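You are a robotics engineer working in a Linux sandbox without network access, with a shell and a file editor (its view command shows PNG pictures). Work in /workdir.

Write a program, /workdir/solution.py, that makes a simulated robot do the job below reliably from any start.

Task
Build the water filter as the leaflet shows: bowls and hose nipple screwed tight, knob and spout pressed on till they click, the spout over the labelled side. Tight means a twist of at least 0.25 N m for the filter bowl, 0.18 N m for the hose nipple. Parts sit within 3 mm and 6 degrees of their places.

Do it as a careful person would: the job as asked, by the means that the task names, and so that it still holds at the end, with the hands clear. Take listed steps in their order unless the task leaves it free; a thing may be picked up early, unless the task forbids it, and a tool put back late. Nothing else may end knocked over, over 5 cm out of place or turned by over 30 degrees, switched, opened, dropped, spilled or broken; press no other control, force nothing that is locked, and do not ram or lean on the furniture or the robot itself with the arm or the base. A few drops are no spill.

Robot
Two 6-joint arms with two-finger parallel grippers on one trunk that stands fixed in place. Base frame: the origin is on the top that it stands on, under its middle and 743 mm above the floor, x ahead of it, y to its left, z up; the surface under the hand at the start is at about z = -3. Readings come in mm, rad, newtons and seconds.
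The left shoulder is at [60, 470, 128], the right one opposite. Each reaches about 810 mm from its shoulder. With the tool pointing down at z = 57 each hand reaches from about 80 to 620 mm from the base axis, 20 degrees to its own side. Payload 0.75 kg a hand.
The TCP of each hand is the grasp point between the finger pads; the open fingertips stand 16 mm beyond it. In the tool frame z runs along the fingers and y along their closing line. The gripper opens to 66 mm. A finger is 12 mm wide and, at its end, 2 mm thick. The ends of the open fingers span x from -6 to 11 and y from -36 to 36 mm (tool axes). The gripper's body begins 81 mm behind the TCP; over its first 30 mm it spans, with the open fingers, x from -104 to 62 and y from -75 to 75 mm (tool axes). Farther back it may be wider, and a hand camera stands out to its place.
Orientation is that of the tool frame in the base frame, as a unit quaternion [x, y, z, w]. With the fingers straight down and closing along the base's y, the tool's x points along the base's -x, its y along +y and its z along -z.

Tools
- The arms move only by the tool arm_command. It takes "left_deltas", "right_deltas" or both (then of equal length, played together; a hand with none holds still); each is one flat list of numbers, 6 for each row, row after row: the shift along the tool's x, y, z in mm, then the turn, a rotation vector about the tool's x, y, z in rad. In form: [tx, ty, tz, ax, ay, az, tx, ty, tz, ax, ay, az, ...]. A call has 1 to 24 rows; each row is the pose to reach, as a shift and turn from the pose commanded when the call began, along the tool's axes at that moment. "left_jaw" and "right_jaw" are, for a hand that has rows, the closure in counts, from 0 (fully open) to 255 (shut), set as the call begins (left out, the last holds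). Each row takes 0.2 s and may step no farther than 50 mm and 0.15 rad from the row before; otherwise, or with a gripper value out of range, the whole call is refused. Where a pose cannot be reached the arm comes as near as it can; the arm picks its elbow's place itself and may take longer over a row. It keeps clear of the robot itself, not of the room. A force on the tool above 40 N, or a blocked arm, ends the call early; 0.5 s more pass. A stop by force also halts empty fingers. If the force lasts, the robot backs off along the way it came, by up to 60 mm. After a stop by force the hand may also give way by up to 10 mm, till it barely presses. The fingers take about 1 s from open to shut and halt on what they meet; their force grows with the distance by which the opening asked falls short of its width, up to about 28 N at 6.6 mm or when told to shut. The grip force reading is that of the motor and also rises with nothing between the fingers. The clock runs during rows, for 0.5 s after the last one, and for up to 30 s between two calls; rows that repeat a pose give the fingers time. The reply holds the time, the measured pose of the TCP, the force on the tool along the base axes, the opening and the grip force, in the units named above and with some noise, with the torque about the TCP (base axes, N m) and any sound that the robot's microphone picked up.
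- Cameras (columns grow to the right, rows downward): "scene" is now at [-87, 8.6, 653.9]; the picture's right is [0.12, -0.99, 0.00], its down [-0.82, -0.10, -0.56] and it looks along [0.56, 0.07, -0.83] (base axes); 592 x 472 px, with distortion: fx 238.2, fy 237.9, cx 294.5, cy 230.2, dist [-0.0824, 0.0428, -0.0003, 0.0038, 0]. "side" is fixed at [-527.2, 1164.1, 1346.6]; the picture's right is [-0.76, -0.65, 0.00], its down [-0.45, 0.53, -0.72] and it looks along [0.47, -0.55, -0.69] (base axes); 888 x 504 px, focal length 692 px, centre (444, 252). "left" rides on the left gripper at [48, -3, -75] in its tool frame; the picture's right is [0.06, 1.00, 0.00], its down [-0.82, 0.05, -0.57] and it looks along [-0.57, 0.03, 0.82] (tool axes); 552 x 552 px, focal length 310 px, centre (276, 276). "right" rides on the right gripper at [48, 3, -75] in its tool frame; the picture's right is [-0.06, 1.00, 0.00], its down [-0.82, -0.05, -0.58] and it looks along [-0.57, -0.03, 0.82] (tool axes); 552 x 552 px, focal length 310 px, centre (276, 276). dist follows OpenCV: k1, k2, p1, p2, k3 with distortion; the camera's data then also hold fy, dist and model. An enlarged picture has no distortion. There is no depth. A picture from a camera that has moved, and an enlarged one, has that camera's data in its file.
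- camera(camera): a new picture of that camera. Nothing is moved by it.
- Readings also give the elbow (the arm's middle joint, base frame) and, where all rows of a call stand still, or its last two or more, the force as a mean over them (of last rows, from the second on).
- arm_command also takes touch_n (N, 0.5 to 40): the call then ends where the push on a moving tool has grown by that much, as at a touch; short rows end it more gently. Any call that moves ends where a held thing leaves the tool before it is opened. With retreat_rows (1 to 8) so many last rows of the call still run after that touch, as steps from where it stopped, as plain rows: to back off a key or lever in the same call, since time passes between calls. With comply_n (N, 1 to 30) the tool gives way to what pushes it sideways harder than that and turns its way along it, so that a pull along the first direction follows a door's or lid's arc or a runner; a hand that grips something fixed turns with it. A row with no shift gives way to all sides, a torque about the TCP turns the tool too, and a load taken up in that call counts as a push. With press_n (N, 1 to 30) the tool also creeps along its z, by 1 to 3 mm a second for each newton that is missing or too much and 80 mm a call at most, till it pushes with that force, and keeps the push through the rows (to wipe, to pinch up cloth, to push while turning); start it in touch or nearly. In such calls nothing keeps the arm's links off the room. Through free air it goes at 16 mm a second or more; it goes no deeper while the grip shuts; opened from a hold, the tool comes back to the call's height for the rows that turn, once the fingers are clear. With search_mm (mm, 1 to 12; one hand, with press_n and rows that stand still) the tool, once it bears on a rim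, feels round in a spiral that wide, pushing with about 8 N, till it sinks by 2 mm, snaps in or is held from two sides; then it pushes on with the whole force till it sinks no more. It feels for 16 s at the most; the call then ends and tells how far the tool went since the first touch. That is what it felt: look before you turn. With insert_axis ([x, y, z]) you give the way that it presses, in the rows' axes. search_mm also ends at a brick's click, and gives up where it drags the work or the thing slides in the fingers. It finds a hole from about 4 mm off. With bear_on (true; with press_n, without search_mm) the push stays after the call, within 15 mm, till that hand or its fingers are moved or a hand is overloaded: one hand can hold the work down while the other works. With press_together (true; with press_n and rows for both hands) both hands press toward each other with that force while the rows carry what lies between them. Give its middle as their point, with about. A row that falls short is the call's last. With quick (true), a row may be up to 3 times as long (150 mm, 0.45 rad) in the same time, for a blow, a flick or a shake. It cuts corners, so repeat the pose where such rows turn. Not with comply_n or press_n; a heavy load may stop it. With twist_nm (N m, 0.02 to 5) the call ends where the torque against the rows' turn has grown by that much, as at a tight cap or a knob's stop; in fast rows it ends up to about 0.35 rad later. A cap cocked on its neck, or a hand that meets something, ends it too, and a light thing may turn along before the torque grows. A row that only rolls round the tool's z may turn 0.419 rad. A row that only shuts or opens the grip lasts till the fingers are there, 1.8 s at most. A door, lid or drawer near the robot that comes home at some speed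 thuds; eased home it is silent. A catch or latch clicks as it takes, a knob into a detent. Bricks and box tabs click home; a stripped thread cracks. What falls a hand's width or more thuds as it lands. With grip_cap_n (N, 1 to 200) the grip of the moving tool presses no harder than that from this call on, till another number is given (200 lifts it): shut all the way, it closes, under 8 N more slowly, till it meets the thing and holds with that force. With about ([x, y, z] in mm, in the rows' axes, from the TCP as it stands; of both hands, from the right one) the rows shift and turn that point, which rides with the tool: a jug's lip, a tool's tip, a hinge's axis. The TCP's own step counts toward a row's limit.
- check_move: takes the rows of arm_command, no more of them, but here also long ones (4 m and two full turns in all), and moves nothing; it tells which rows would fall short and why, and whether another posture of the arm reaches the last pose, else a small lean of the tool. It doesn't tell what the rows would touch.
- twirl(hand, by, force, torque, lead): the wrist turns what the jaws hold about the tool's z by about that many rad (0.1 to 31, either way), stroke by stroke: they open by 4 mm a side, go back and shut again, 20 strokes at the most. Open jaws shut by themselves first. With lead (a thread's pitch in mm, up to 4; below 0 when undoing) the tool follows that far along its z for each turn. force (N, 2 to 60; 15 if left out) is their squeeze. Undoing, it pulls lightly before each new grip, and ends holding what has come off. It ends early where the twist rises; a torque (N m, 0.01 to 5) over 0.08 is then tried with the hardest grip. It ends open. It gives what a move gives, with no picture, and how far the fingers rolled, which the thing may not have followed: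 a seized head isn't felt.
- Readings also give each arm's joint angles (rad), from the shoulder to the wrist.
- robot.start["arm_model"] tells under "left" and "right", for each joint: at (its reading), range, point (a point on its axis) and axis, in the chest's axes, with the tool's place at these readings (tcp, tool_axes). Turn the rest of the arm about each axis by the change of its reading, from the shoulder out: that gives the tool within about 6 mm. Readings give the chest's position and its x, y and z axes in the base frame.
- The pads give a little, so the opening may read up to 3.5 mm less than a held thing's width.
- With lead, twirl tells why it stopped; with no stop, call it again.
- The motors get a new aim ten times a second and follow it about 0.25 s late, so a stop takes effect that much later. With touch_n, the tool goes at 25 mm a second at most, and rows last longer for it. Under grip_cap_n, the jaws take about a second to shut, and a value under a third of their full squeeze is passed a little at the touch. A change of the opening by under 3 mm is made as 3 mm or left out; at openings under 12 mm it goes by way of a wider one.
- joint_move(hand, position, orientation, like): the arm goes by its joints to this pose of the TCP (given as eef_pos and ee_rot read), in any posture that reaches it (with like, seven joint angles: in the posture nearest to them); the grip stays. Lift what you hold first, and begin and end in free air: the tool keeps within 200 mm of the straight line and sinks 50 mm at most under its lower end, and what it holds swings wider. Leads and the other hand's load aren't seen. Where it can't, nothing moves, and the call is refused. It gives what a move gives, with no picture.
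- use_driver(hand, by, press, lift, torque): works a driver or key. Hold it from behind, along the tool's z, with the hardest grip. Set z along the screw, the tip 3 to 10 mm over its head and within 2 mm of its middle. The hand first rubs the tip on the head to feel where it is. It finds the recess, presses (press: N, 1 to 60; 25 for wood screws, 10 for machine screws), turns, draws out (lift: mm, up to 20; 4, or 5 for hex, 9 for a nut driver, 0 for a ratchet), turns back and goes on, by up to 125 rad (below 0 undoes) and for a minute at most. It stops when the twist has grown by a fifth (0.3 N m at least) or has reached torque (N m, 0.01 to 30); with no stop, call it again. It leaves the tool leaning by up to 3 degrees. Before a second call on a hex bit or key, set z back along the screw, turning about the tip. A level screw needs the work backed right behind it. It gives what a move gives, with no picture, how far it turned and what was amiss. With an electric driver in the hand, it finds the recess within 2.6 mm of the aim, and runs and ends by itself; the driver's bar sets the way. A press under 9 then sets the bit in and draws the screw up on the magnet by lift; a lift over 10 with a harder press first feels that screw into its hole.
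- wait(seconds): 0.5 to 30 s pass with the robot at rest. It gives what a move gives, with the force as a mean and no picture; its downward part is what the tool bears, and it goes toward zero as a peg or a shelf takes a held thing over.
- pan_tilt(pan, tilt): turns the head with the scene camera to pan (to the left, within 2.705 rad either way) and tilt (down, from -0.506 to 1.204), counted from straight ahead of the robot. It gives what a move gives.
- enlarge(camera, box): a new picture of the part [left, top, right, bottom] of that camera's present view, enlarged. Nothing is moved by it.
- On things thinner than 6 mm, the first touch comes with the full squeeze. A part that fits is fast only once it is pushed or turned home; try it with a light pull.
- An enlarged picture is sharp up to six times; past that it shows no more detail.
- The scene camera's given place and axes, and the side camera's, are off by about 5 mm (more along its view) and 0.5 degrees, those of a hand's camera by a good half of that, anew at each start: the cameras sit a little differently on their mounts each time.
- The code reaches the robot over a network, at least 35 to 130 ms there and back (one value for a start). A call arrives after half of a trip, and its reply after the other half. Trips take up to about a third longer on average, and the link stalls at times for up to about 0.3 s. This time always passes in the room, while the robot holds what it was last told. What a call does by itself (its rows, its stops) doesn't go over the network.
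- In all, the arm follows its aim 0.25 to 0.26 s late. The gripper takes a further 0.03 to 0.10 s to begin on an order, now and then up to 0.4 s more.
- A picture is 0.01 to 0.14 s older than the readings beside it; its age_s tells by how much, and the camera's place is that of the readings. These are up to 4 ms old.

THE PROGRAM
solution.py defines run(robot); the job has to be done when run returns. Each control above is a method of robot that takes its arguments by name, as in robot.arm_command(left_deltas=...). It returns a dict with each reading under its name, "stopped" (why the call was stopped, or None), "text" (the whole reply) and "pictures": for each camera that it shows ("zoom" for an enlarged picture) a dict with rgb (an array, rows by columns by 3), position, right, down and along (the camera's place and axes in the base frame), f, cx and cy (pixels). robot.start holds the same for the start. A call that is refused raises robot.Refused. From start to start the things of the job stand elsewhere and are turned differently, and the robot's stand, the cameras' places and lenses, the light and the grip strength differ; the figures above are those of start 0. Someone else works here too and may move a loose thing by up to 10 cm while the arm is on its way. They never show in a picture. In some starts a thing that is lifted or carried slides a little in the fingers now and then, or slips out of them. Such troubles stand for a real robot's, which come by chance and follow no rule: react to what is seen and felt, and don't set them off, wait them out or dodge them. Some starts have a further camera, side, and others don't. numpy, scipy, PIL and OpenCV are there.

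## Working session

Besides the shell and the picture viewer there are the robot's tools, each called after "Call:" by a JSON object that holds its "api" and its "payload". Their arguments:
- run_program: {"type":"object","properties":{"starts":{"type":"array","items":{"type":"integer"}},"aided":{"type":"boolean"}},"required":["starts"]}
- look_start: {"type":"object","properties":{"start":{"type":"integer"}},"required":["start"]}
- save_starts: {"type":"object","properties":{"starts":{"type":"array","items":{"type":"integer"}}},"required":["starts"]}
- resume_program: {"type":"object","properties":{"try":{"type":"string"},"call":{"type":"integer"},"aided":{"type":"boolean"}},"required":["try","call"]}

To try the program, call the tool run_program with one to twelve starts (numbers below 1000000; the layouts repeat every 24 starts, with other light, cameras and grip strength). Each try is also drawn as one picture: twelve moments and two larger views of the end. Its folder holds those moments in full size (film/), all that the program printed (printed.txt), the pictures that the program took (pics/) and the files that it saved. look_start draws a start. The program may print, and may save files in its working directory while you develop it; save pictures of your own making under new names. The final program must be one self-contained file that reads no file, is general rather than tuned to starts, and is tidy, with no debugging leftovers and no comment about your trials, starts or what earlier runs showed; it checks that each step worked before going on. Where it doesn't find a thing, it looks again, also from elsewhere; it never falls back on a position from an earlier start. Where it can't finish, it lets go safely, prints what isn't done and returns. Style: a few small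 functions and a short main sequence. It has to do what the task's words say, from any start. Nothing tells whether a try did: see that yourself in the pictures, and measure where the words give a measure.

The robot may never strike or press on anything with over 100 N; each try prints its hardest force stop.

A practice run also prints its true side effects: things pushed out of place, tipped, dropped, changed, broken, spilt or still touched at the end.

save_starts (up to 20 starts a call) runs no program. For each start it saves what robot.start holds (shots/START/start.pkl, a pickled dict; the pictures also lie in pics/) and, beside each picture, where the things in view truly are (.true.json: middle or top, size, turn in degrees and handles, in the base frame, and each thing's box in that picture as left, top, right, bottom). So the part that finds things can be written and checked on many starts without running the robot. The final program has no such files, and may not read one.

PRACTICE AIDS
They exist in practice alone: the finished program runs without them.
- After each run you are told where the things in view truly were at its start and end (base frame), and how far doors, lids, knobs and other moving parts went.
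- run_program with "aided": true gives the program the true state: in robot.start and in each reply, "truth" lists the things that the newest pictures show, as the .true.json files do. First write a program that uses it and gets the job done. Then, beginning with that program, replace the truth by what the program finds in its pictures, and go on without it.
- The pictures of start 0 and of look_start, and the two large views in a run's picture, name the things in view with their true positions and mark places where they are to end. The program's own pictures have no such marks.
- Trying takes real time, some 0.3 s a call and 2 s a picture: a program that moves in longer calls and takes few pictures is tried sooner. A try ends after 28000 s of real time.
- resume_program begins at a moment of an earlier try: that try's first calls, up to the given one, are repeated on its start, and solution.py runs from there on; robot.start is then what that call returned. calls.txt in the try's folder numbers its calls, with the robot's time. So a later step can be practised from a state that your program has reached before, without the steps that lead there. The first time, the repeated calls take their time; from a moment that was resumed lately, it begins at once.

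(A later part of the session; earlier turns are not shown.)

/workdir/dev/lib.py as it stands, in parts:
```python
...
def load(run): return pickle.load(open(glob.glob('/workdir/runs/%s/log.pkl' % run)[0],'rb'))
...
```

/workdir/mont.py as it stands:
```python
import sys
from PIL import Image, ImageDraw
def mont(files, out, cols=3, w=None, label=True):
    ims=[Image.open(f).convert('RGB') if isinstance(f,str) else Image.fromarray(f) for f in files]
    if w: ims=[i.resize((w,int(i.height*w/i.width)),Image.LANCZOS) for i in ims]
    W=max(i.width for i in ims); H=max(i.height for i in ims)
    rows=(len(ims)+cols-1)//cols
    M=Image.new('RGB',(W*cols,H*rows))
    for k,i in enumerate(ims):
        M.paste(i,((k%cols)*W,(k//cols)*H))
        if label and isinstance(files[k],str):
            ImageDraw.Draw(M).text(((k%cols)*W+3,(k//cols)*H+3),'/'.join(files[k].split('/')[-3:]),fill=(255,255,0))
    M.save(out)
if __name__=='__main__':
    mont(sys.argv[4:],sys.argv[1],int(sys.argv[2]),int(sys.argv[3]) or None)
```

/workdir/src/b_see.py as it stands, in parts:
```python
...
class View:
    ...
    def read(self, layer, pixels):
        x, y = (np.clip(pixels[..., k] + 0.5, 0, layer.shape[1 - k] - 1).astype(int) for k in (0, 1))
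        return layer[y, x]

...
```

Call:
{"api": "run_program", "payload": {"starts": [73,77,78,81,82,83,54,53,79,80], "aided": true}}

```text
start 73: the program ran to its end; ended at 1350 s after 927 calls; force stops 0; side effects: none; picture: runs/022_start73/film.png
truly, at the start (base frame, mm): rubber seal middle [204.0, 449.0, 16.0], turned -101.0 degrees; sediment cartridge middle [445.0, 196.0, 50.0], turned -84.0 degrees; end plug middle [158.0, -170.0, 12.0], turned -129.0 degrees; rubber seal middle [190.0, 378.0, 16.0], turned -101.0 degrees; carbon cartridge middle [434.0, 345.0, 50.0], turned -87.0 degrees; end plug middle [171.0, -258.0, 12.0], turned -122.0 degrees; rubber seal middle [176.0, 307.0, 16.0], turned -101.0 degrees; clay cartridge middle [438.0, 90.0, 50.0], turned -63.0 degrees; end plug middle [332.0, -246.0, 12.0], turned -93.0 degrees; inlet sieve middle [339.0, 311.0, 13.0], turned -97.0 degrees; filter bowl middle [411.0, -118.0, 70.0], turned -98.0 degrees; filter bowl middle [531.0, -156.0, 70.0], turned -95.0 degrees; filter bowl middle [416.0, -238.0, 70.0], turned -122.0 degrees; hose nipple middle [461.0, 280.0, 21.0], turned -61.0 degrees; filter tap knob middle [298.0, -308.0, 10.0], turned -69.0 degrees; filter spout middle [378.0, -430.0, 104.0], turned -102.0 degrees
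truly, at the end (base frame, mm): rubber seal middle [283.0, -86.0, 37.0], turned 63.0 degrees; sediment cartridge middle [287.0, 108.0, 86.0], turned -101.0 degrees; end plug middle [287.0, 107.0, 140.0], turned -99.0 degrees; rubber seal middle [284.0, 11.0, 37.0], turned 166.0 degrees; carbon cartridge middle [285.0, 11.0, 86.0], turned -132.0 degrees; end plug middle [285.0, 12.0, 140.0], turned -62.0 degrees; rubber seal middle [287.0, 107.0, 37.0], turned 34.0 degrees; clay cartridge middle [282.0, -86.0, 86.0], turned -79.0 degrees; end plug middle [283.0, -86.0, 140.0], turned 87.0 degrees; inlet sieve middle [289.0, 186.0, 55.0], turned -129.0 degrees; filter bowl middle [287.0, 107.0, 111.0], turned -19.0 degrees; filter bowl middle [285.0, 11.0, 111.0], turned 44.0 degrees; filter bowl middle [283.0, -86.0, 111.0], turned 32.0 degrees; hose nipple middle [289.0, 187.0, 70.0], turned 155.0 degrees; filter tap knob middle [307.0, -170.0, 56.0], turned -130.0 degrees; filter spout middle [218.0, -168.0, 123.0], turned -92.0 degrees
Setback: the plug is not where it was.
The filter is built.
real 1781 s, cpu 166, 217 MB

start 77: the program ran to its end; ended at 1334 s after 957 calls; force stops 0; side effects: none; picture: runs/022_start77/film.png
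truly, at the start (base frame, mm): rubber seal middle [208.0, 581.0, 15.0], turned -93.0 degrees; sediment cartridge middle [404.0, 409.0, 45.0], turned -94.0 degrees; end plug middle [149.0, 26.0, 9.0], turned -112.0 degrees; rubber seal middle [205.0, 506.0, 15.0], turned -93.0 degrees; carbon cartridge middle [421.0, 491.0, 45.0], turned -101.0 degrees; end plug middle [236.0, -157.0, 9.0], turned -98.0 degrees; rubber seal middle [201.0, 431.0, 15.0], turned -93.0 degrees; clay cartridge middle [408.0, 276.0, 45.0], turned -70.0 degrees; end plug middle [281.0, -88.0, 9.0], turned -94.0 degrees; inlet sieve middle [394.0, 356.0, 10.0], turned -79.0 degrees; filter bowl middle [384.0, 133.0, 64.0], turned -93.0 degrees; filter bowl middle [425.0, -22.0, 64.0], turned -116.0 degrees; filter bowl middle [516.0, -32.0, 64.0], turned -86.0 degrees; hose nipple middle [354.0, 501.0, 18.0], turned -66.0 degrees; filter tap knob middle [296.0, -163.0, 7.0], turned -53.0 degrees; filter spout middle [289.0, -279.0, 96.0], turned -62.0 degrees
truly, at the end (base frame, mm): rubber seal middle [264.0, 248.0, 33.0], turned -139.0 degrees; sediment cartridge middle [264.0, 248.0, 79.0], turned -123.0 degrees; end plug middle [264.0, 247.0, 132.0], turned -82.0 degrees; rubber seal middle [266.0, 156.0, 33.0], turned 149.0 degrees; carbon cartridge middle [266.0, 156.0, 79.0], turned -161.0 degrees; end plug middle [268.0, 64.0, 130.0], turned -142.0 degrees; rubber seal middle [267.0, 65.0, 33.0], turned -168.0 degrees; clay cartridge middle [268.0, 65.0, 79.0], turned -101.0 degrees; end plug middle [266.0, 155.0, 131.0], turned -64.0 degrees; inlet sieve middle [263.0, 323.0, 50.0], turned -4.0 degrees; filter bowl middle [264.0, 248.0, 103.0], turned -166.0 degrees; filter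 bowl middle [266.0, 156.0, 103.0], turned 157.0 degrees; filter bowl middle [268.0, 65.0, 103.0], turned -130.0 degrees; hose nipple middle [263.0, 323.0, 64.0], turned 56.0 degrees; filter tap knob middle [293.0, -14.0, 51.0], turned -130.0 degrees; filter spout middle [209.0, -18.0, 114.0], turned -82.0 degrees
Setback: the fingers do not get round the bowl.
Setback: the spout does not point over the labelled side.
The filter is built.
real 1872 s, cpu 161, 222 MB

start 78: the program ran to its end; ended at 1241 s after 855 calls; force stops 0; side effects: none; picture: runs/022_start78/film.png
truly, at the start (base frame, mm): rubber seal middle [269.0, 526.0, 12.0], turned -121.0 degrees; sediment cartridge middle [414.0, 328.0, 43.0], turned -99.0 degrees; end plug middle [160.0, -139.0, 6.0], turned -92.0 degrees; rubber seal middle [233.0, 465.0, 12.0], turned -121.0 degrees; carbon cartridge middle [473.0, 444.0, 43.0], turned -92.0 degrees; end plug middle [166.0, -77.0, 6.0], turned -64.0 degrees; rubber seal middle [196.0, 405.0, 12.0], turned -121.0 degrees; clay cartridge middle [418.0, 265.0, 43.0], turned -92.0 degrees; end plug middle [378.0, -71.0, 6.0], turned -126.0 degrees; inlet sieve middle [382.0, 413.0, 7.0], turned -65.0 degrees; filter bowl middle [447.0, 48.0, 63.0], turned -88.0 degrees; filter bowl middle [476.0, -43.0, 63.0], turned -90.0 degrees; filter bowl middle [480.0, -135.0, 63.0], turned -111.0 degrees; hose nipple middle [355.0, 474.0, 16.0], turned -105.0 degrees; filter tap knob middle [222.0, -201.0, 5.0], turned -100.0 degrees; filter spout middle [208.0, -292.0, 96.0], turned -100.0 degrees
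truly, at the end (base frame, mm): rubber seal middle [300.0, 224.0, 31.0], turned 39.0 degrees; sediment cartridge middle [301.0, 225.0, 79.0], turned -103.0 degrees; end plug middle [302.0, 225.0, 131.0], turned -68.0 degrees; rubber seal middle [294.0, 132.0, 31.0], turned -141.0 degrees; carbon cartridge middle [294.0, 130.0, 79.0], turned -126.0 degrees; end plug middle [294.0, 130.0, 132.0], turned -93.0 degrees; rubber seal middle [284.0, 37.0, 31.0], turned -140.0 degrees; clay cartridge middle [286.0, 37.0, 79.0], turned -127.0 degrees; end plug middle [286.0, 38.0, 131.0], turned -42.0 degrees; inlet sieve middle [307.0, 301.0, 49.0], turned -71.0 degrees; filter bowl middle [301.0, 225.0, 103.0], turned -61.0 degrees; filter bowl middle [294.0, 131.0, 103.0], turned -101.0 degrees; filter bowl middle [286.0, 38.0, 103.0], turned -54.0 degrees; hose nipple middle [307.0, 301.0, 63.0], turned -42.0 degrees; filter tap knob middle [304.0, -45.0, 49.0], turned 165.0 degrees; filter spout middle [218.0, -37.0, 114.0], turned -97.0 degrees
Setback: the plug is not where it was.
Setback: the knob did not click.
The filter is built.
real 1730 s, cpu 159, 220 MB

start 81: the program ran to its end; ended at 1278 s after 851 calls; force stops 0; side effects: none; picture: runs/022_start81/film.png
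truly, at the start (base frame, mm): rubber seal middle [192.0, 372.0, 12.0], turned -111.0 degrees; sediment cartridge middle [417.0, 161.0, 43.0], turned -84.0 degrees; end plug middle [140.0, -262.0, 6.0], turned -118.0 degrees; rubber seal middle [167.0, 308.0, 12.0], turned -111.0 degrees; carbon cartridge middle [360.0, 293.0, 43.0], turned -80.0 degrees; end plug middle [199.0, -242.0, 6.0], turned -90.0 degrees; rubber seal middle [143.0, 243.0, 12.0], turned -111.0 degrees; clay cartridge middle [416.0, 67.0, 43.0], turned -79.0 degrees; end plug middle [382.0, -284.0, 6.0], turned -108.0 degrees; inlet sieve middle [337.0, 183.0, 7.0], turned -98.0 degrees; filter bowl middle [404.0, -142.0, 62.0], turned -100.0 degrees; filter bowl middle [460.0, -254.0, 62.0], turned -84.0 degrees; filter bowl middle [484.0, -333.0, 62.0], turned -93.0 degrees; hose nipple middle [289.0, 333.0, 16.0], turned -78.0 degrees; filter tap knob middle [131.0, -368.0, 5.0], turned -83.0 degrees; filter spout middle [448.0, -445.0, 94.0], turned -101.0 degrees
truly, at the end (base frame, mm): rubber seal middle [286.0, -137.0, 31.0], turned -12.0 degrees; sediment cartridge middle [263.0, 47.0, 78.0], turned -105.0 degrees; end plug middle [275.0, -44.0, 131.0], turned -125.0 degrees; rubber seal middle [276.0, -44.0, 31.0], turned -163.0 degrees; carbon cartridge middle [275.0, -44.0, 78.0], turned -133.0 degrees; end plug middle [263.0, 47.0, 131.0], turned 158.0 degrees; rubber seal middle [264.0, 47.0, 31.0], turned -164.0 degrees; clay cartridge middle [286.0, -137.0, 78.0], turned -132.0 degrees; end plug middle [286.0, -137.0, 129.0], turned 155.0 degrees; inlet sieve middle [253.0, 122.0, 48.0], turned -105.0 degrees; filter bowl middle [263.0, 47.0, 101.0], turned -151.0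 degrees; filter bowl middle [286.0, -137.0, 101.0], turned -91.0 degrees; filter bowl middle [275.0, -45.0, 101.0], turned -100.0 degrees; hose nipple middle [254.0, 122.0, 62.0], turned -5.0 degrees; filter tap knob middle [321.0, -213.0, 49.0], turned -136.0 degrees; filter spout middle [236.0, -224.0, 113.0], turned -82.0 degrees
The filter is built.
real 1748 s, cpu 147, 218 MB

start 82: the program ran to its end; ended at 1362 s after 902 calls; force stops 0; side effects: none; picture: runs/022_start82/film.png
truly, at the start (base frame, mm): rubber seal middle [273.0, 530.0, 11.0], turned -101.0 degrees; sediment cartridge middle [433.0, 330.0, 46.0], turned -106.0 degrees; end plug middle [143.0, -60.0, 7.0], turned -104.0 degrees; rubber seal middle [258.0, 454.0, 11.0], turned -101.0 degrees; carbon cartridge middle [488.0, 393.0, 46.0], turned -104.0 degrees; end plug middle [275.0, -188.0, 7.0], turned -116.0 degrees; rubber seal middle [244.0, 379.0, 11.0], turned -101.0 degrees; clay cartridge middle [437.0, 245.0, 46.0], turned -120.0 degrees; end plug middle [378.0, -194.0, 7.0], turned -78.0 degrees; inlet sieve middle [356.0, 365.0, 8.0], turned -125.0 degrees; filter bowl middle [433.0, 74.0, 68.0], turned -95.0 degrees; filter bowl middle [422.0, -112.0, 68.0], turned -102.0 degrees; filter bowl middle [461.0, -222.0, 68.0], turned -96.0 degrees; hose nipple middle [355.0, 467.0, 17.0], turned -79.0 degrees; filter tap knob middle [139.0, -149.0, 5.0], turned -113.0 degrees; filter spout middle [397.0, -374.0, 103.0], turned -78.0 degrees
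truly, at the end (base frame, mm): rubber seal middle [296.0, -12.0, 34.0], turned -163.0 degrees; sediment cartridge middle [307.0, 189.0, 84.0], turned -139.0 degrees; end plug middle [308.0, 188.0, 140.0], turned -78.0 degrees; rubber seal middle [302.0, 88.0, 34.0], turned -149.0 degrees; carbon cartridge middle [301.0, 90.0, 84.0], turned -17.0 degrees; end plug middle [301.0, 90.0, 140.0], turned 135.0 degrees; rubber seal middle [308.0, 188.0, 34.0], turned -134.0 degrees; clay cartridge middle [297.0, -11.0, 84.0], turned -153.0 degrees; end plug middle [297.0, -11.0, 140.0], turned 23.0 degrees; inlet sieve middle [311.0, 272.0, 52.0], turned -145.0 degrees; filter bowl middle [307.0, 190.0, 110.0], turned -102.0 degrees; filter bowl middle [302.0, 89.0, 110.0], turned -66.0 degrees; filter bowl middle [297.0, -11.0, 110.0], turned -73.0 degrees; hose nipple middle [311.0, 272.0, 67.0], turned 142.0 degrees; filter tap knob middle [319.0, -98.0, 53.0], turned 139.0 degrees; filter spout middle [227.0, -93.0, 122.0], turned -95.0 degrees
Setback: the plug is not where it was.
Setback: the right arm finds no clear way.
The filter is built.
real 1890 s, cpu 185, 212 MB

start 83: the program ran to its end; ended at 1279 s after 959 calls; force stops 0; side effects: none; picture: runs/022_start83/film.png
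truly, at the start (base frame, mm): rubber seal middle [198.0, 626.0, 11.0], turned -90.0 degrees; sediment cartridge middle [381.0, 399.0, 42.0], turned -85.0 degrees; end plug middle [117.0, -36.0, 6.0], turned -82.0 degrees; rubber seal middle [197.0, 547.0, 11.0], turned -90.0 degrees; carbon cartridge middle [357.0, 505.0, 42.0], turned -104.0 degrees; end plug middle [305.0, -81.0, 6.0], turned -67.0 degrees; rubber seal middle [197.0, 468.0, 11.0], turned -90.0 degrees; clay cartridge middle [402.0, 334.0, 42.0], turned -78.0 degrees; end plug middle [221.0, -116.0, 6.0], turned -104.0 degrees; inlet sieve middle [344.0, 444.0, 7.0], turned -87.0 degrees; filter bowl middle [400.0, 125.0, 62.0], turned -70.0 degrees; filter bowl middle [524.0, 44.0, 62.0], turned -61.0 degrees; filter bowl middle [520.0, -123.0, 62.0], turned -68.0 degrees; hose nipple middle [284.0, 488.0, 15.0], turned -101.0 degrees; filter tap knob middle [297.0, -188.0, 4.0], turned -93.0 degrees; filter spout middle [192.0, -279.0, 94.0], turned -57.0 degrees
truly, at the end (base frame, mm): rubber seal middle [264.0, 265.0, 31.0], turned 35.0 degrees; sediment cartridge middle [263.0, 265.0, 77.0], turned -95.0 degrees; end plug middle [263.0, 265.0, 128.0], turned -30.0 degrees; rubber seal middle [273.0, 174.0, 31.0], turned -145.0 degrees; carbon cartridge middle [274.0, 173.0, 77.0], turned -173.0 degrees; end plug middle [283.0, 82.0, 129.0], turned -62.0 degrees; rubber seal middle [284.0, 83.0, 31.0], turned -159.0 degrees; clay cartridge middle [283.0, 82.0, 77.0], turned -117.0 degrees; end plug middle [274.0, 173.0, 128.0], turned -82.0 degrees; inlet sieve middle [256.0, 340.0, 47.0], turned 53.0 degrees; filter bowl middle [264.0, 265.0, 100.0], turned -19.0 degrees; filter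 bowl middle [274.0, 174.0, 100.0], turned 19.0 degrees; filter bowl middle [284.0, 82.0, 100.0], turned 43.0 degrees; hose nipple middle [256.0, 341.0, 61.0], turned -116.0 degrees; filter tap knob middle [316.0, 5.0, 48.0], turned -11.0 degrees; filter spout middle [232.0, -3.0, 112.0], turned -85.0 degrees
The filter is built.
real 1783 s, cpu 153, 207 MB

start 54: the program ran to its end; ended at 1267 s after 936 calls; force stops 0; side effects: none; picture: runs/022_start54/film.png
truly, at the start (base frame, mm): rubber seal middle [269.0, 526.0, 12.0], turned -121.0 degrees; sediment cartridge middle [414.0, 328.0, 43.0], turned -99.0 degrees; end plug middle [160.0, -139.0, 6.0], turned -92.0 degrees; rubber seal middle [233.0, 465.0, 12.0], turned -121.0 degrees; carbon cartridge middle [473.0, 444.0, 43.0], turned -92.0 degrees; end plug middle [166.0, -77.0, 6.0], turned -64.0 degrees; rubber seal middle [196.0, 405.0, 12.0], turned -121.0 degrees; clay cartridge middle [418.0, 265.0, 43.0], turned -92.0 degrees; end plug middle [378.0, -71.0, 6.0], turned -126.0 degrees; inlet sieve middle [382.0, 413.0, 7.0], turned -65.0 degrees; filter bowl middle [447.0, 48.0, 63.0], turned -88.0 degrees; filter bowl middle [476.0, -43.0, 63.0], turned -90.0 degrees; filter bowl middle [480.0, -135.0, 63.0], turned -111.0 degrees; hose nipple middle [355.0, 474.0, 16.0], turned -105.0 degrees; filter tap knob middle [222.0, -201.0, 5.0], turned -100.0 degrees; filter spout middle [208.0, -292.0, 96.0], turned -100.0 degrees
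truly, at the end (base frame, mm): rubber seal middle [300.0, 223.0, 31.0], turned 37.0 degrees; sediment cartridge middle [301.0, 223.0, 79.0], turned -104.0 degrees; end plug middle [294.0, 130.0, 132.0], turned -52.0 degrees; rubber seal middle [294.0, 130.0, 31.0], turned -140.0 degrees; carbon cartridge middle [294.0, 131.0, 79.0], turned -127.0 degrees; end plug middle [302.0, 223.0, 132.0], turned -23.0 degrees; rubber seal middle [287.0, 37.0, 31.0], turned -140.0 degrees; clay cartridge middle [286.0, 36.0, 79.0], turned -131.0 degrees; end plug middle [286.0, 37.0, 131.0], turned -41.0 degrees; inlet sieve middle [307.0, 301.0, 49.0], turned -72.0 degrees; filter bowl middle [301.0, 224.0, 103.0], turned -47.0 degrees; filter bowl middle [293.0, 130.0, 103.0], turned -80.0 degrees; filter bowl middle [286.0, 37.0, 103.0], turned -55.0 degrees; hose nipple middle [307.0, 301.0, 63.0], turned -41.0 degrees; filter tap knob middle [304.0, -46.0, 50.0], turned 178.0 degrees; filter spout middle [208.0, -292.0, 96.0], turned -100.0 degrees
Setback: the knob did not click.
Setback: the knob did not click.
Setback: the knob did not click.
Setback: the knob did not click.
Setback: the knob did not click.
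Not fitted: knob, spout
real 1894 s, cpu 170, 218 MB

start 53: the program ran to its end; ended at 1304 s after 917 calls; force stops 0; side effects: none; picture: runs/022_start53/film.png
truly, at the start (base frame, mm): rubber seal middle [208.0, 581.0, 15.0], turned -93.0 degrees; sediment cartridge middle [404.0, 409.0, 45.0], turned -94.0 degrees; end plug middle [149.0, 26.0, 9.0], turned -112.0 degrees; rubber seal middle [205.0, 506.0, 15.0], turned -93.0 degrees; carbon cartridge middle [421.0, 491.0, 45.0], turned -101.0 degrees; end plug middle [236.0, -157.0, 9.0], turned -98.0 degrees; rubber seal middle [201.0, 431.0, 15.0], turned -93.0 degrees; clay cartridge middle [408.0, 276.0, 45.0], turned -70.0 degrees; end plug middle [281.0, -88.0, 9.0], turned -94.0 degrees; inlet sieve middle [394.0, 356.0, 10.0], turned -79.0 degrees; filter bowl middle [384.0, 133.0, 64.0], turned -93.0 degrees; filter bowl middle [425.0, -22.0, 64.0], turned -116.0 degrees; filter bowl middle [516.0, -32.0, 64.0], turned -86.0 degrees; hose nipple middle [354.0, 501.0, 18.0], turned -66.0 degrees; filter tap knob middle [296.0, -163.0, 7.0], turned -53.0 degrees; filter spout middle [289.0, -279.0, 96.0], turned -62.0 degrees
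truly, at the end (base frame, mm): rubber seal middle [262.0, 249.0, 33.0], turned -136.0 degrees; sediment cartridge middle [261.0, 249.0, 79.0], turned -123.0 degrees; end plug middle [262.0, 249.0, 132.0], turned -82.0 degrees; rubber seal middle [265.0, 158.0, 33.0], turned 148.0 degrees; carbon cartridge middle [264.0, 158.0, 79.0], turned -50.0 degrees; end plug middle [266.0, 66.0, 130.0], turned -141.0 degrees; rubber seal middle [268.0, 67.0, 33.0], turned -152.0 degrees; clay cartridge middle [266.0, 66.0, 79.0], turned -99.0 degrees; end plug middle [264.0, 158.0, 130.0], turned -62.0 degrees; inlet sieve middle [259.0, 324.0, 50.0], turned 0.0 degrees; filter bowl middle [261.0, 250.0, 103.0], turned -180.0 degrees; filter bowl middle [264.0, 158.0, 103.0], turned 172.0 degrees; filter bowl middle [267.0, 67.0, 103.0], turned -129.0 degrees; hose nipple middle [259.0, 325.0, 64.0], turned 55.0 degrees; filter tap knob middle [293.0, -12.0, 51.0], turned -128.0 degrees; filter spout middle [209.0, -17.0, 114.0], turned -81.0 degrees
Setback: the left arm was stopped: stopped in row 6 (left hand): the held thing left the tool; the commanded pose is now the measured one.
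The filter is built.
real 1867 s, cpu 187, 223 MB

start 79: the program ran to its end; ended at 1279 s after 908 calls; force stops 0; side effects: none; picture: runs/022_start79/film.png
truly, at the start (base frame, mm): rubber seal middle [269.0, 560.0, 9.0], turned -95.0 degrees; sediment cartridge middle [412.0, 349.0, 42.0], turned -121.0 degrees; end plug middle [161.0, -63.0, 4.0], turned -59.0 degrees; rubber seal middle [262.0, 486.0, 9.0], turned -95.0 degrees; carbon cartridge middle [488.0, 339.0, 42.0], turned -99.0 degrees; end plug middle [397.0, -83.0, 4.0], turned -108.0 degrees; rubber seal middle [255.0, 411.0, 9.0], turned -95.0 degrees; clay cartridge middle [423.0, 253.0, 42.0], turned -108.0 degrees; end plug middle [344.0, -166.0, 4.0], turned -92.0 degrees; inlet sieve middle [345.0, 357.0, 5.0], turned -90.0 degrees; filter bowl middle [477.0, 96.0, 62.0], turned -128.0 degrees; filter bowl middle [477.0, -33.0, 62.0], turned -104.0 degrees; filter bowl middle [457.0, -176.0, 62.0], turned -110.0 degrees; hose nipple middle [372.0, 434.0, 14.0], turned -121.0 degrees; filter tap knob middle [366.0, -219.0, 3.0], turned -84.0 degrees; filter spout middle [324.0, -317.0, 95.0], turned -60.0 degrees
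truly, at the end (base frame, mm): rubber seal middle [299.0, 211.0, 30.0], turned -140.0 degrees; sediment cartridge middle [298.0, 212.0, 78.0], turned -150.0 degrees; end plug middle [298.0, 211.0, 130.0], turned -28.0 degrees; rubber seal middle [302.0, 118.0, 30.0], turned -154.0 degrees; carbon cartridge middle [301.0, 117.0, 78.0], turned -113.0 degrees; end plug middle [303.0, 23.0, 130.0], turned -32.0 degrees; rubber seal middle [302.0, 22.0, 30.0], turned -139.0 degrees; clay cartridge middle [302.0, 22.0, 78.0], turned -137.0 degrees; end plug middle [301.0, 117.0, 131.0], turned 43.0 degrees; inlet sieve middle [297.0, 289.0, 47.0], turned 90.0 degrees; filter bowl middle [299.0, 212.0, 102.0], turned 178.0 degrees; filter bowl middle [301.0, 117.0, 102.0], turned -129.0 degrees; filter bowl middle [303.0, 22.0, 102.0], turned -148.0 degrees; hose nipple middle [297.0, 290.0, 61.0], turned 143.0 degrees; filter tap knob middle [330.0, -60.0, 48.0], turned -142.0 degrees; filter spout middle [243.0, -61.0, 113.0], turned -89.0 degrees
The filter is built.
real 1753 s, cpu 145, 210 MB

start 80: the program ran to its end; ended at 1218 s after 840 calls; force stops 0; side effects: none; picture: runs/022_start80/film.png
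truly, at the start (base frame, mm): rubber seal middle [223.0, 563.0, 16.0], turned -85.0 degrees; sediment cartridge middle [378.0, 427.0, 44.0], turned -66.0 degrees; end plug middle [106.0, -34.0, 8.0], turned -66.0 degrees; rubber seal middle [230.0, 487.0, 16.0], turned -85.0 degrees; carbon cartridge middle [372.0, 500.0, 44.0], turned -89.0 degrees; end plug middle [388.0, -105.0, 8.0], turned -109.0 degrees; rubber seal middle [237.0, 411.0, 16.0], turned -85.0 degrees; clay cartridge middle [377.0, 285.0, 44.0], turned -82.0 degrees; end plug middle [295.0, -89.0, 8.0], turned -108.0 degrees; inlet sieve middle [325.0, 451.0, 9.0], turned -99.0 degrees; filter bowl middle [381.0, 123.0, 63.0], turned -101.0 degrees; filter bowl middle [458.0, 6.0, 63.0], turned -118.0 degrees; filter bowl middle [472.0, -117.0, 63.0], turned -53.0 degrees; hose nipple middle [317.0, 498.0, 18.0], turned -91.0 degrees; filter tap knob middle [364.0, -214.0, 7.0], turned -70.0 degrees; filter spout middle [218.0, -289.0, 95.0], turned -58.0 degrees
truly, at the end (base frame, mm): rubber seal middle [255.0, 251.0, 33.0], turned -127.0 degrees; sediment cartridge middle [257.0, 251.0, 79.0], turned -92.0 degrees; end plug middle [257.0, 250.0, 130.0], turned -62.0 degrees; rubber seal middle [261.0, 159.0, 33.0], turned -141.0 degrees; carbon cartridge middle [262.0, 159.0, 79.0], turned -145.0 degrees; end plug middle [269.0, 69.0, 130.0], turned 17.0 degrees; rubber seal middle [268.0, 69.0, 33.0], turned -110.0 degrees; clay cartridge middle [269.0, 69.0, 79.0], turned -123.0 degrees; end plug middle [262.0, 158.0, 130.0], turned -88.0 degrees; inlet sieve middle [251.0, 324.0, 50.0], turned -7.0 degrees; filter bowl middle [256.0, 250.0, 102.0], turned 88.0 degrees; filter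 bowl middle [262.0, 160.0, 102.0], turned 71.0 degrees; filter bowl middle [268.0, 69.0, 102.0], turned 138.0 degrees; hose nipple middle [251.0, 325.0, 63.0], turned 55.0 degrees; filter tap knob middle [297.0, -8.0, 50.0], turned -141.0 degrees; filter spout middle [214.0, -13.0, 113.0], turned -86.0 degrees
The filter is built.
real 1793 s, cpu 149, 211 MB
```

```bash
cd /workdir; for s in 54 78; do echo == $s; ./lg 022_start$s . 200 | sed -n '/STEP 14/,/STEP 15/p' | grep -v settle | head -60; done
```

```text
== 54
[746 1066s] === STEP 14 knob
[746 1066s] take knob right [221.3 -204.8 -4.2] lean 0 cost 0.8 tilt -0.15
[749 1076s] see check_place knob r score 0.63 0.62 moved [-1.5 0.3 -0. ] tilt [0. -0.] head [-48.9 -360.6 -39.3] gap 48.0
[751 1078s] see check_place knob r score 0.61 0.63 moved [0.4 -0.1 -0.2] tilt [0. -0.2] head [-48.5 -360.7 -39.5] gap 48.0
[759 1086s] see check_place knob r score 0.65 0.65 moved [0.7 0.1 -0. ] tilt [-0. -0.2] head [-47.8 -360.6 -39.5] gap 28.5
[763 1092s] see put knob r score 0.63 0.69 0.74 0.59 moved [0.5 -0.1 0. ] tilt [-1. 0.7] head [27.4 -186.9 38.4] gap 28.5
[764 1092s] head line_up score 0.64 [-1.09 -0.28 0.27]
[771 1101s] lowered [0.3 0.1 0.3] F [4.0, 5.3, 1.8]
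[776 1106s] head inspect score 0.65 [-1.1 -0.3 0.28]
[778 1106s] see inspect knob r score 0.61 0.65 moved [2.3 0.2 -0.9] tilt [-7.2 -0.5] head [29. -187.9 9.2] gap 47.7
[785 1119s] push 6 [-0.1 -0.3 -0.3] F [3.3, 4.4, 11.1]
[786 1120s] push 10 [-0. -0.7 -0.7] F [1.8, 4.4, 14.2]
[787 1121s] push 14 [-0.9 -2.6 -2. ] F [2.0, 1.6, 16.5]
[788 1122s] push 18 [-0.9 -2.6 -2. ] F [1.4, 2.4, 15.6]
[789 1122s] push 22 [-1. -2.6 -2. ] F [1.1, 3.0, 18.4]
[790 1123s] push 26 [-1. -2.6 -2. ] F [1.4, 1.6, 21.0]
[791 1124s] push 30 [-1. -2.6 -2. ] F [0.5, 1.1, 21.7]
[792 1125s] push 34 [-1. -2.6 -2. ] F [0.0, 1.2, 24.6]
[793 1126s] push 38 [-0.9 -2.5 -2.1] F [3.4, 4.0, 28.4]
[794 1126s] push 42 [-1. -2.6 -2.1] F [1.5, 1.0, 29.0]
[795 1127s] push 46 [-1. -2.6 -2.1] F [1.3, 2.4, 31.0]
[796 1128s] push 50 [-0.9 -2.6 -2.1] F [2.7, 6.0, 32.6]
[797 1129s] push 54 [-0.9 -2.6 -2.1] F [3.0, 4.9, 35.7]
[800 1132s] head inspect score 0.64 [-1.1 -0.34 0.27]
[802 1132s] see inspect knob r score 0.70 0.72 moved [1.5 1.1 1.5] tilt [-4.3 -1.5] head [28. -187. 10.8] gap 40.3
[802 1132s] TROUBLE the knob did not click ['fasten', 'fit', 'persist', 'run', '<module>', '_run_code']
[805 1138s] head fit score 0.66 [-1.09 -0.29 0.28]
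[813 1138s] STOCK 8 []
[818 1152s] push 6 [-0. -0.4 -0.5] F [3.3, 5.7, 11.4]
[819 1152s] push 10 [-0.6 -1.8 -1.4] F [0.6, 5.3, 13.7]
[820 1153s] push 14 [-0.9 -2.2 -1.8] F [0.3, 1.8, 13.7]
[821 1154s] push 18 [-1. -2.2 -1.8] F [2.3, 5.5, 16.0]
[822 1154s] push 22 [-1. -2.3 -1.8] F [-0.6, 0.1, 16.1]
[823 1155s] push 26 [-1.1 -2.4 -1.9] F [-0.3, 2.1, 18.3]
[824 1156s] push 30 [-1.1 -2.4 -1.9] F [2.1, 3.5, 21.9]
[825 1157s] push 34 [-1.1 -2.3 -1.9] F [2.0, 6.1, 24.2]
[826 1158s] push 38 [-1.2 -2.1 -1.9] F [2.1, 4.0, 26.8]
[827 1158s] push 42 [-1.2 -2.1 -1.9] F [2.1, 6.7, 27.9]
[828 1159s] push 46 [-1.2 -2.2 -1.9] F [2.2, 5.5, 31.4]
[829 1160s] push 50 [-1.1 -2.1 -1.9] F [2.0, 6.0, 32.1]
[830 1161s] push 54 [-1.2 -2.1 -2. ] F [5.3, 9.1, 35.8]
[833 1164s] head inspect score 0.64 [-1.12 -0.35 0.27]
[835 1164s] see inspect knob r score 0.70 0.73 moved [1.4 1.1 1.5] tilt [-4.2 -2.1] head [27.9 -187. 10.8] gap 39.7
[835 1164s] TROUBLE the knob did not click ['fasten', 'fit', 'persist', 'run', '<module>', '_run_code']
[838 1170s] head fit score 0.64 [-1.11 -0.32 0.28]
[846 1170s] STOCK 8 []
[851 1184s] push 6 [-0.7 -2. -0.9] F [0.5, 3.0, 8.9]
[852 1184s] push 10 [-0.6 -2.2 -1.1] F [1.7, 4.0, 11.5]
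[853 1185s] push 14 [-1.1 -2.5 -1.5] F [2.2, 6.1, 12.5]
[854 1186s] push 18 [-1.2 -2.5 -1.6] F [0.9, 3.9, 15.3]
[855 1187s] push 22 [-1.2 -2.5 -1.7] F [1.8, 5.8, 17.4]
[856 1188s] push 26 [-1.3 -2.6 -1.8] F [-0.2, 2.9, 18.9]
[857 1188s] push 30 [-1.4 -2.6 -1.9] F [3.3, 9.7, 25.5]
[858 1189s] push 34 [-1.4 -2.6 -1.9] F [1.9, 4.8, 24.0]
[859 1190s] push 38 [-1.4 -2.6 -2. ] F [2.8, 6.3, 24.9]
[860 1191s] push 42 [-1.4 -2.6 -2. ] F [0.9, 5.1, 28.2]
[861 1192s] push 46 [-1.5 -2.6 -2. ] F [3.9, 11.0, 30.9]
[862 1192s] push 50 [-1.5 -2.6 -2. ] F [4.1, 10.7, 32.8]
[863 1193s] push 54 [-1.5 -2.4 -2.1] F [4.4, 11.9, 36.2]
[866 1196s] head inspect score 0.66 [-1.11 -0.4 0.28]
== 78
[730 1093s] === STEP 14 knob
[730 1093s] take knob right [216.9 -202.1 -4.7] lean 0 cost 0.8 tilt -0.15
[733 1103s] see check_place knob r score 0.39 0.45 moved [-1. -1. -0.2] tilt [-0. -0.1] head [-47.3 -362.1 -39.5] gap 47.3
[735 1105s] see check_place knob r score 0.70 0.71 moved [0.3 0.2 -0.1] tilt [-0.1 -0.1] head [-47. -361.8 -39.6] gap 47.3
[739 1109s] see check_place knob r score 0.72 0.72 moved [1.3 -0.4 -0. ] tilt [-0.1 -0.1] head [-45.6 -362.1 -39.6] gap 28.6
[743 1116s] see put knob r score 0.64 0.62 0.64 0.67 moved [-0.1 0.1 -0. ] tilt [-0.4 -0.2] head [28.5 -187.1 40.5] gap 28.6
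[744 1116s] head line_up score 0.69 [-1. 0.27 0.15]
[752 1126s] lowered [0.7 -0. 0.8] F [2.2, 0.8, 3.2]
[753 1127s] push 4 [-0.2 -0.6 -1.1] F [3.5, 5.1, 5.2]
[758 1132s] head inspect score 0.68 [-1.04 0.29 0.15]
[760 1132s] see inspect knob r score 0.67 0.57 moved [1. -0.1 0.2] tilt [-1.4 0.2] head [27.6 -188.3 10.4] gap 47.6
[769 1148s] push 6 [-0.8 -2. -1.7] F [0.1, -0.5, 6.3]
[770 1149s] push 10 [-0.8 -1.9 -2. ] F [0.4, -0.2, 10.1]
[771 1150s] push 14 [-1.3 -3.4 -3.4] F [0.3, -1.2, 11.3]
[772 1150s] push 18 [-1.3 -3.5 -3.5] F [0.6, 1.6, 15.1]
[773 1151s] push 22 [-1.3 -3.5 -3.5] F [2.9, 3.1, 18.1]
[774 1152s] push 26 [-1.3 -3.5 -3.5] F [1.3, 2.8, 19.8]
[775 1153s] push 30 [-1.3 -3.5 -3.6] F [2.4, 3.8, 22.0]
[776 1154s] push 34 [-1.3 -3.5 -3.6] F [0.3, 0.8, 23.0]
[777 1155s] push 38 [-1.3 -3.5 -3.6] F [0.0, 0.1, 23.6]
[778 1156s] push 42 [-1.3 -3.5 -3.6] F [4.8, 7.1, 29.7]
[779 1156s] push 46 [-1.3 -3.5 -3.7] F [4.0, 6.9, 30.3]
[780 1157s] push 50 [-1.3 -3.5 -3.7] F [4.6, 7.1, 34.3]
[783 1160s] head inspect score 0.67 [-1.06 0.24 0.15]
[785 1160s] see inspect knob r score 0.71 0.66 moved [1.1 0.4 1.3] tilt [-0.7 0.9] head [27.7 -187.8 10.6] gap 40.3
[785 1160s] TROUBLE the knob did not click ['fasten', 'fit', 'persist', 'run', '<module>', '_run_code']
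[788 1166s] head fit score 0.68 [-1.02 0.29 0.15]
[796 1166s] STOCK 8 []
[803 1183s] push 6 [-0.4 -0.3 -0.9] F [0.5, 3.2, 8.1]
[804 1184s] push 10 [-0.5 -0.6 -1.2] F [-0.2, 0.4, 12.3]
[805 1185s] push 14 [-0.5 -1.6 -1.5] F [0.5, 2.7, 14.9]
[806 1186s] NEWS ['push', 'press_home', 'press', 'fasten'] None ['heard: snap']
[806 1186s] push 18 [-0.9 -1.9 -2.6] F [0.0, 2.1, 18.3]
[809 1189s] head inspect score 0.67 [-1.06 0.24 0.14]
[811 1189s] see inspect knob r score 0.70 0.70 moved [1. 0.2 0.2] tilt [-0.9 0.6] head [27.5 -188. 9.4] gap 39.8
[811 1189s] === STEP 15 spout
```

```bash
cd /workdir && cat dev/calls.py; python - <<'EOF'
exec(open('dev/lib.py').read())
D=load('022_start54')
c=[c for c in D['calls'] if c['n']==790][0]
print([t for t in c['r']['truth'] if 'knob' in t['name'] or 'head' in t['name']], list(c['r']))
EOF
python dev/calls.py 022_start54 768 803 knob | cut -c1-220
```

```text
# usage: calls.py RUN from to [truth regex]
exec(open('/workdir/dev/lib.py').read())
np.set_printoptions(precision=1)
D=load(sys.argv[1]); h='left'
for c in D['calls']:
    h = 'left' if 'left_deltas' in c['kw'] else 'right' if 'right_deltas' in c['kw'] else c['kw'].get('hand', h)
    if int(sys.argv[2]) <= c['n'] <= int(sys.argv[3]) and h+'_force' in c['r']:
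        r = c['r']; T=[(t['centre'],t['yaw'],t['tilt']) for t in r.get('truth') or [] if len(sys.argv) > 4 and re.search(sys.argv[4], t['name'])]
        if len(T) > 1: T = [min(T, key=lambda t: norm(np.array(t[0]) - r[h+'_eef_pos']))]
        print(re.sub(r'\.0\b|[\'\[\],]', '', '%d %s %s | F %s | Mz %s w %s q6 %.2f | %s %s' % (c['n'], c['by'][1:3], r[h+'_eef_pos'], r[h+'_force'], r[h+'_ft_torque'][2], r[h+'_opening'], r[h+'_joint angles'][6], T, (r.get('stopped') or '')[11:70] + ' '.join(l for l in r['text'].splitlines() if l.startswith('heard')))))
[{'name': 'filter tap knob', 'centre': [304.0, -46.0, 50.0], 'size': [30.0, 30.0, 22.0], 'yaw': 166.0, 'tilt': 8, 'foot_top_z': [36.0, 63.0]}] ['stopped', 'text', 't', 'left_eef_pos', 'left_ee_rot', 'left_force', 'left_ft_torque', 'left_opening', 'left_gripper_force', 'left_joint angles', 'left_elbow', 'right_eef_pos', 'right_ee_rot', 'right_force', 'right_ft_torque', 'right_opening', 'right_gripper_force', 'right_joint angles', 'right_elbow', "right joints allow a turn about the tool's z of", 'chest position', 'chest axes', 'head pan, tilt', 'truth']
768 follow nudge 307.8 -48.5 71 | F 0.4 0.8 2.2 | Mz -0.04 w 28.5 q6 1.51 | (304 -46 58 166 1) 
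769 follow nudge 307.8 -48.4 70.8 | F 3 1.5 1.9 | Mz 0.03 w 28.5 q6 1.51 | (304 -46 58 165 1) 
770 follow nudge 307.9 -48.6 66.1 | F 2.2 1.8 3.3 | Mz -0.07 w 28.5 q6 1.51 | (304 -46 53 165 1) 
771 follow nudge 307.6 -48.1 64.3 | F 4 5.3 1.8 | Mz -0.06 w 28.5 q6 1.50 | (304 -46 51 166 1) 
772 follow let_go 307.6 -48.6 64.4 | F -4.2 -6.3 -2.3 | Mz 0.02 w 28.5 q6 1.50 | (304 -46 52 166 1) 
773 grip let_go 307.8 -48.6 64.3 | F 0 0.3 -0.3 | Mz 0.01 w 47.7 q6 1.50 | (304 -46 50 166 0) 
774 follow glide 311.6 -50.6 88.3 | F -0.8 -0.8 -5 | Mz 0.05 w 47.7 q6 1.50 | (304 -46 50 166 0) 
775 follow glide 314.4 -52.4 113.2 | F -0.1 -1 -5.7 | Mz 0.04 w 47.7 q6 1.51 | (304 -46 50 166 0) 
779 follow travel 296.7 -70.8 129.5 | F 5.8 8.1 0 | Mz -0.1 w 7.4 q6 0.63 | (304 -46 50 166 0) 
780 follow travel 294.4 -59.2 122.4 | F 3.6 8.3 0.4 | Mz -0.1 w 7.4 q6 -0.02 | (304 -46 50 166 0) 
781 follow glide 300.9 -49.1 79.5 | F -1.6 -3 1.4 | Mz 0.08 w 7.4 q6 -0.02 | (304 -46 50 166 0) 
782 follow nudge 301 -48.8 79 | F -4.9 -8.6 -0.1 | Mz 0.05 w 7.4 q6 -0.02 | (304 -46 50 166 0) 
783 follow nudge 302.9 -47.8 79.6 | F 2.9 5.3 0.5 | Mz 0.05 w 7.4 q6 -0.01 | (304 -46 50 166 0) 
784 follow glide 303.1 -47.6 78.9 | F -0.9 -1.4 8.1 | Mz -0.05 w 7.4 q6 -0.01 | (304 -45 50 166 0) 
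785 push press_home 303.1 -47.9 78.6 | F 3.3 4.4 11.1 | Mz -0.04 w 7.4 q6 -0.01 | (304 -45 50 166 1) 
786 push press_home 303.1 -48.4 78.2 | F 1.8 4.4 14.2 | Mz 0.01 w 7.4 q6 -0.01 | (304 -46 50 166 2) 
787 push press_home 302.3 -50.2 76.9 | F 2 1.6 16.5 | Mz 0.01 w 7.4 q6 -0.01 | (304 -46 50 166 8) 
788 push press_home 302.3 -50.2 76.9 | F 1.4 2.4 15.6 | Mz 0.05 w 7.4 q6 -0.01 | (304 -46 50 166 8) 
789 push press_home 302.2 -50.2 76.9 | F 1.1 3 18.4 | Mz 0.02 w 7.4 q6 -0.01 | (304 -46 50 166 8) 
790 push press_home 302.2 -50.2 76.9 | F 1.4 1.6 21 | Mz -0.05 w 7.4 q6 -0.01 | (304 -46 50 166 8) 
791 push press_home 302.2 -50.2 76.9 | F 0.5 1.1 21.7 | Mz 0.04 w 7.4 q6 -0.01 | (304 -46 50 166 8) 
792 push press_home 302.2 -50.2 76.9 | F 0 1.2 24.6 | Mz 0 w 7.4 q6 -0.01 | (304 -46 50 166 8) 
793 push press_home 302.2 -50.1 76.8 | F 3.4 4 28.4 | Mz -0.03 w 7.4 q6 -0.01 | (304 -46 50 166 8) 
794 push press_home 302.2 -50.2 76.8 | F 1.5 1 29 | Mz 0.01 w 7.4 q6 -0.01 | (304 -46 50 166 8) 
795 push press_home 302.2 -50.2 76.8 | F 1.3 2.4 31 | Mz -0.02 w 7.4 q6 -0.01 | (304 -46 50 166 8) 
796 push press_home 302.2 -50.2 76.8 | F 2.7 6 32.6 | Mz -0.05 w 7.4 q6 -0.01 | (304 -46 50 166 8) 
797 push press_home 302.2 -50.2 76.8 | F 3 4.9 35.7 | Mz -0.04 w 7.4 q6 -0.01 | (304 -46 50 166 8) 
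798 follow glide 296.7 -57.3 100.7 | F 3.1 5.2 -2.8 | Mz 0.01 w 7.4 q6 -0.01 | (305 -45 50 166 0) 
799 follow glide 292.9 -64.1 123.6 | F 0.4 -0.9 -5.3 | Mz 0.05 w 40.3 q6 -0.01 | (305 -45 50 166 0) 
803 grip clear_hands 293.3 -63.4 125.2 | F 0.2 0.1 -4.5 | Mz 0 w 50.2 q6 -0.01 | (305 -45 50 166 0) 
```

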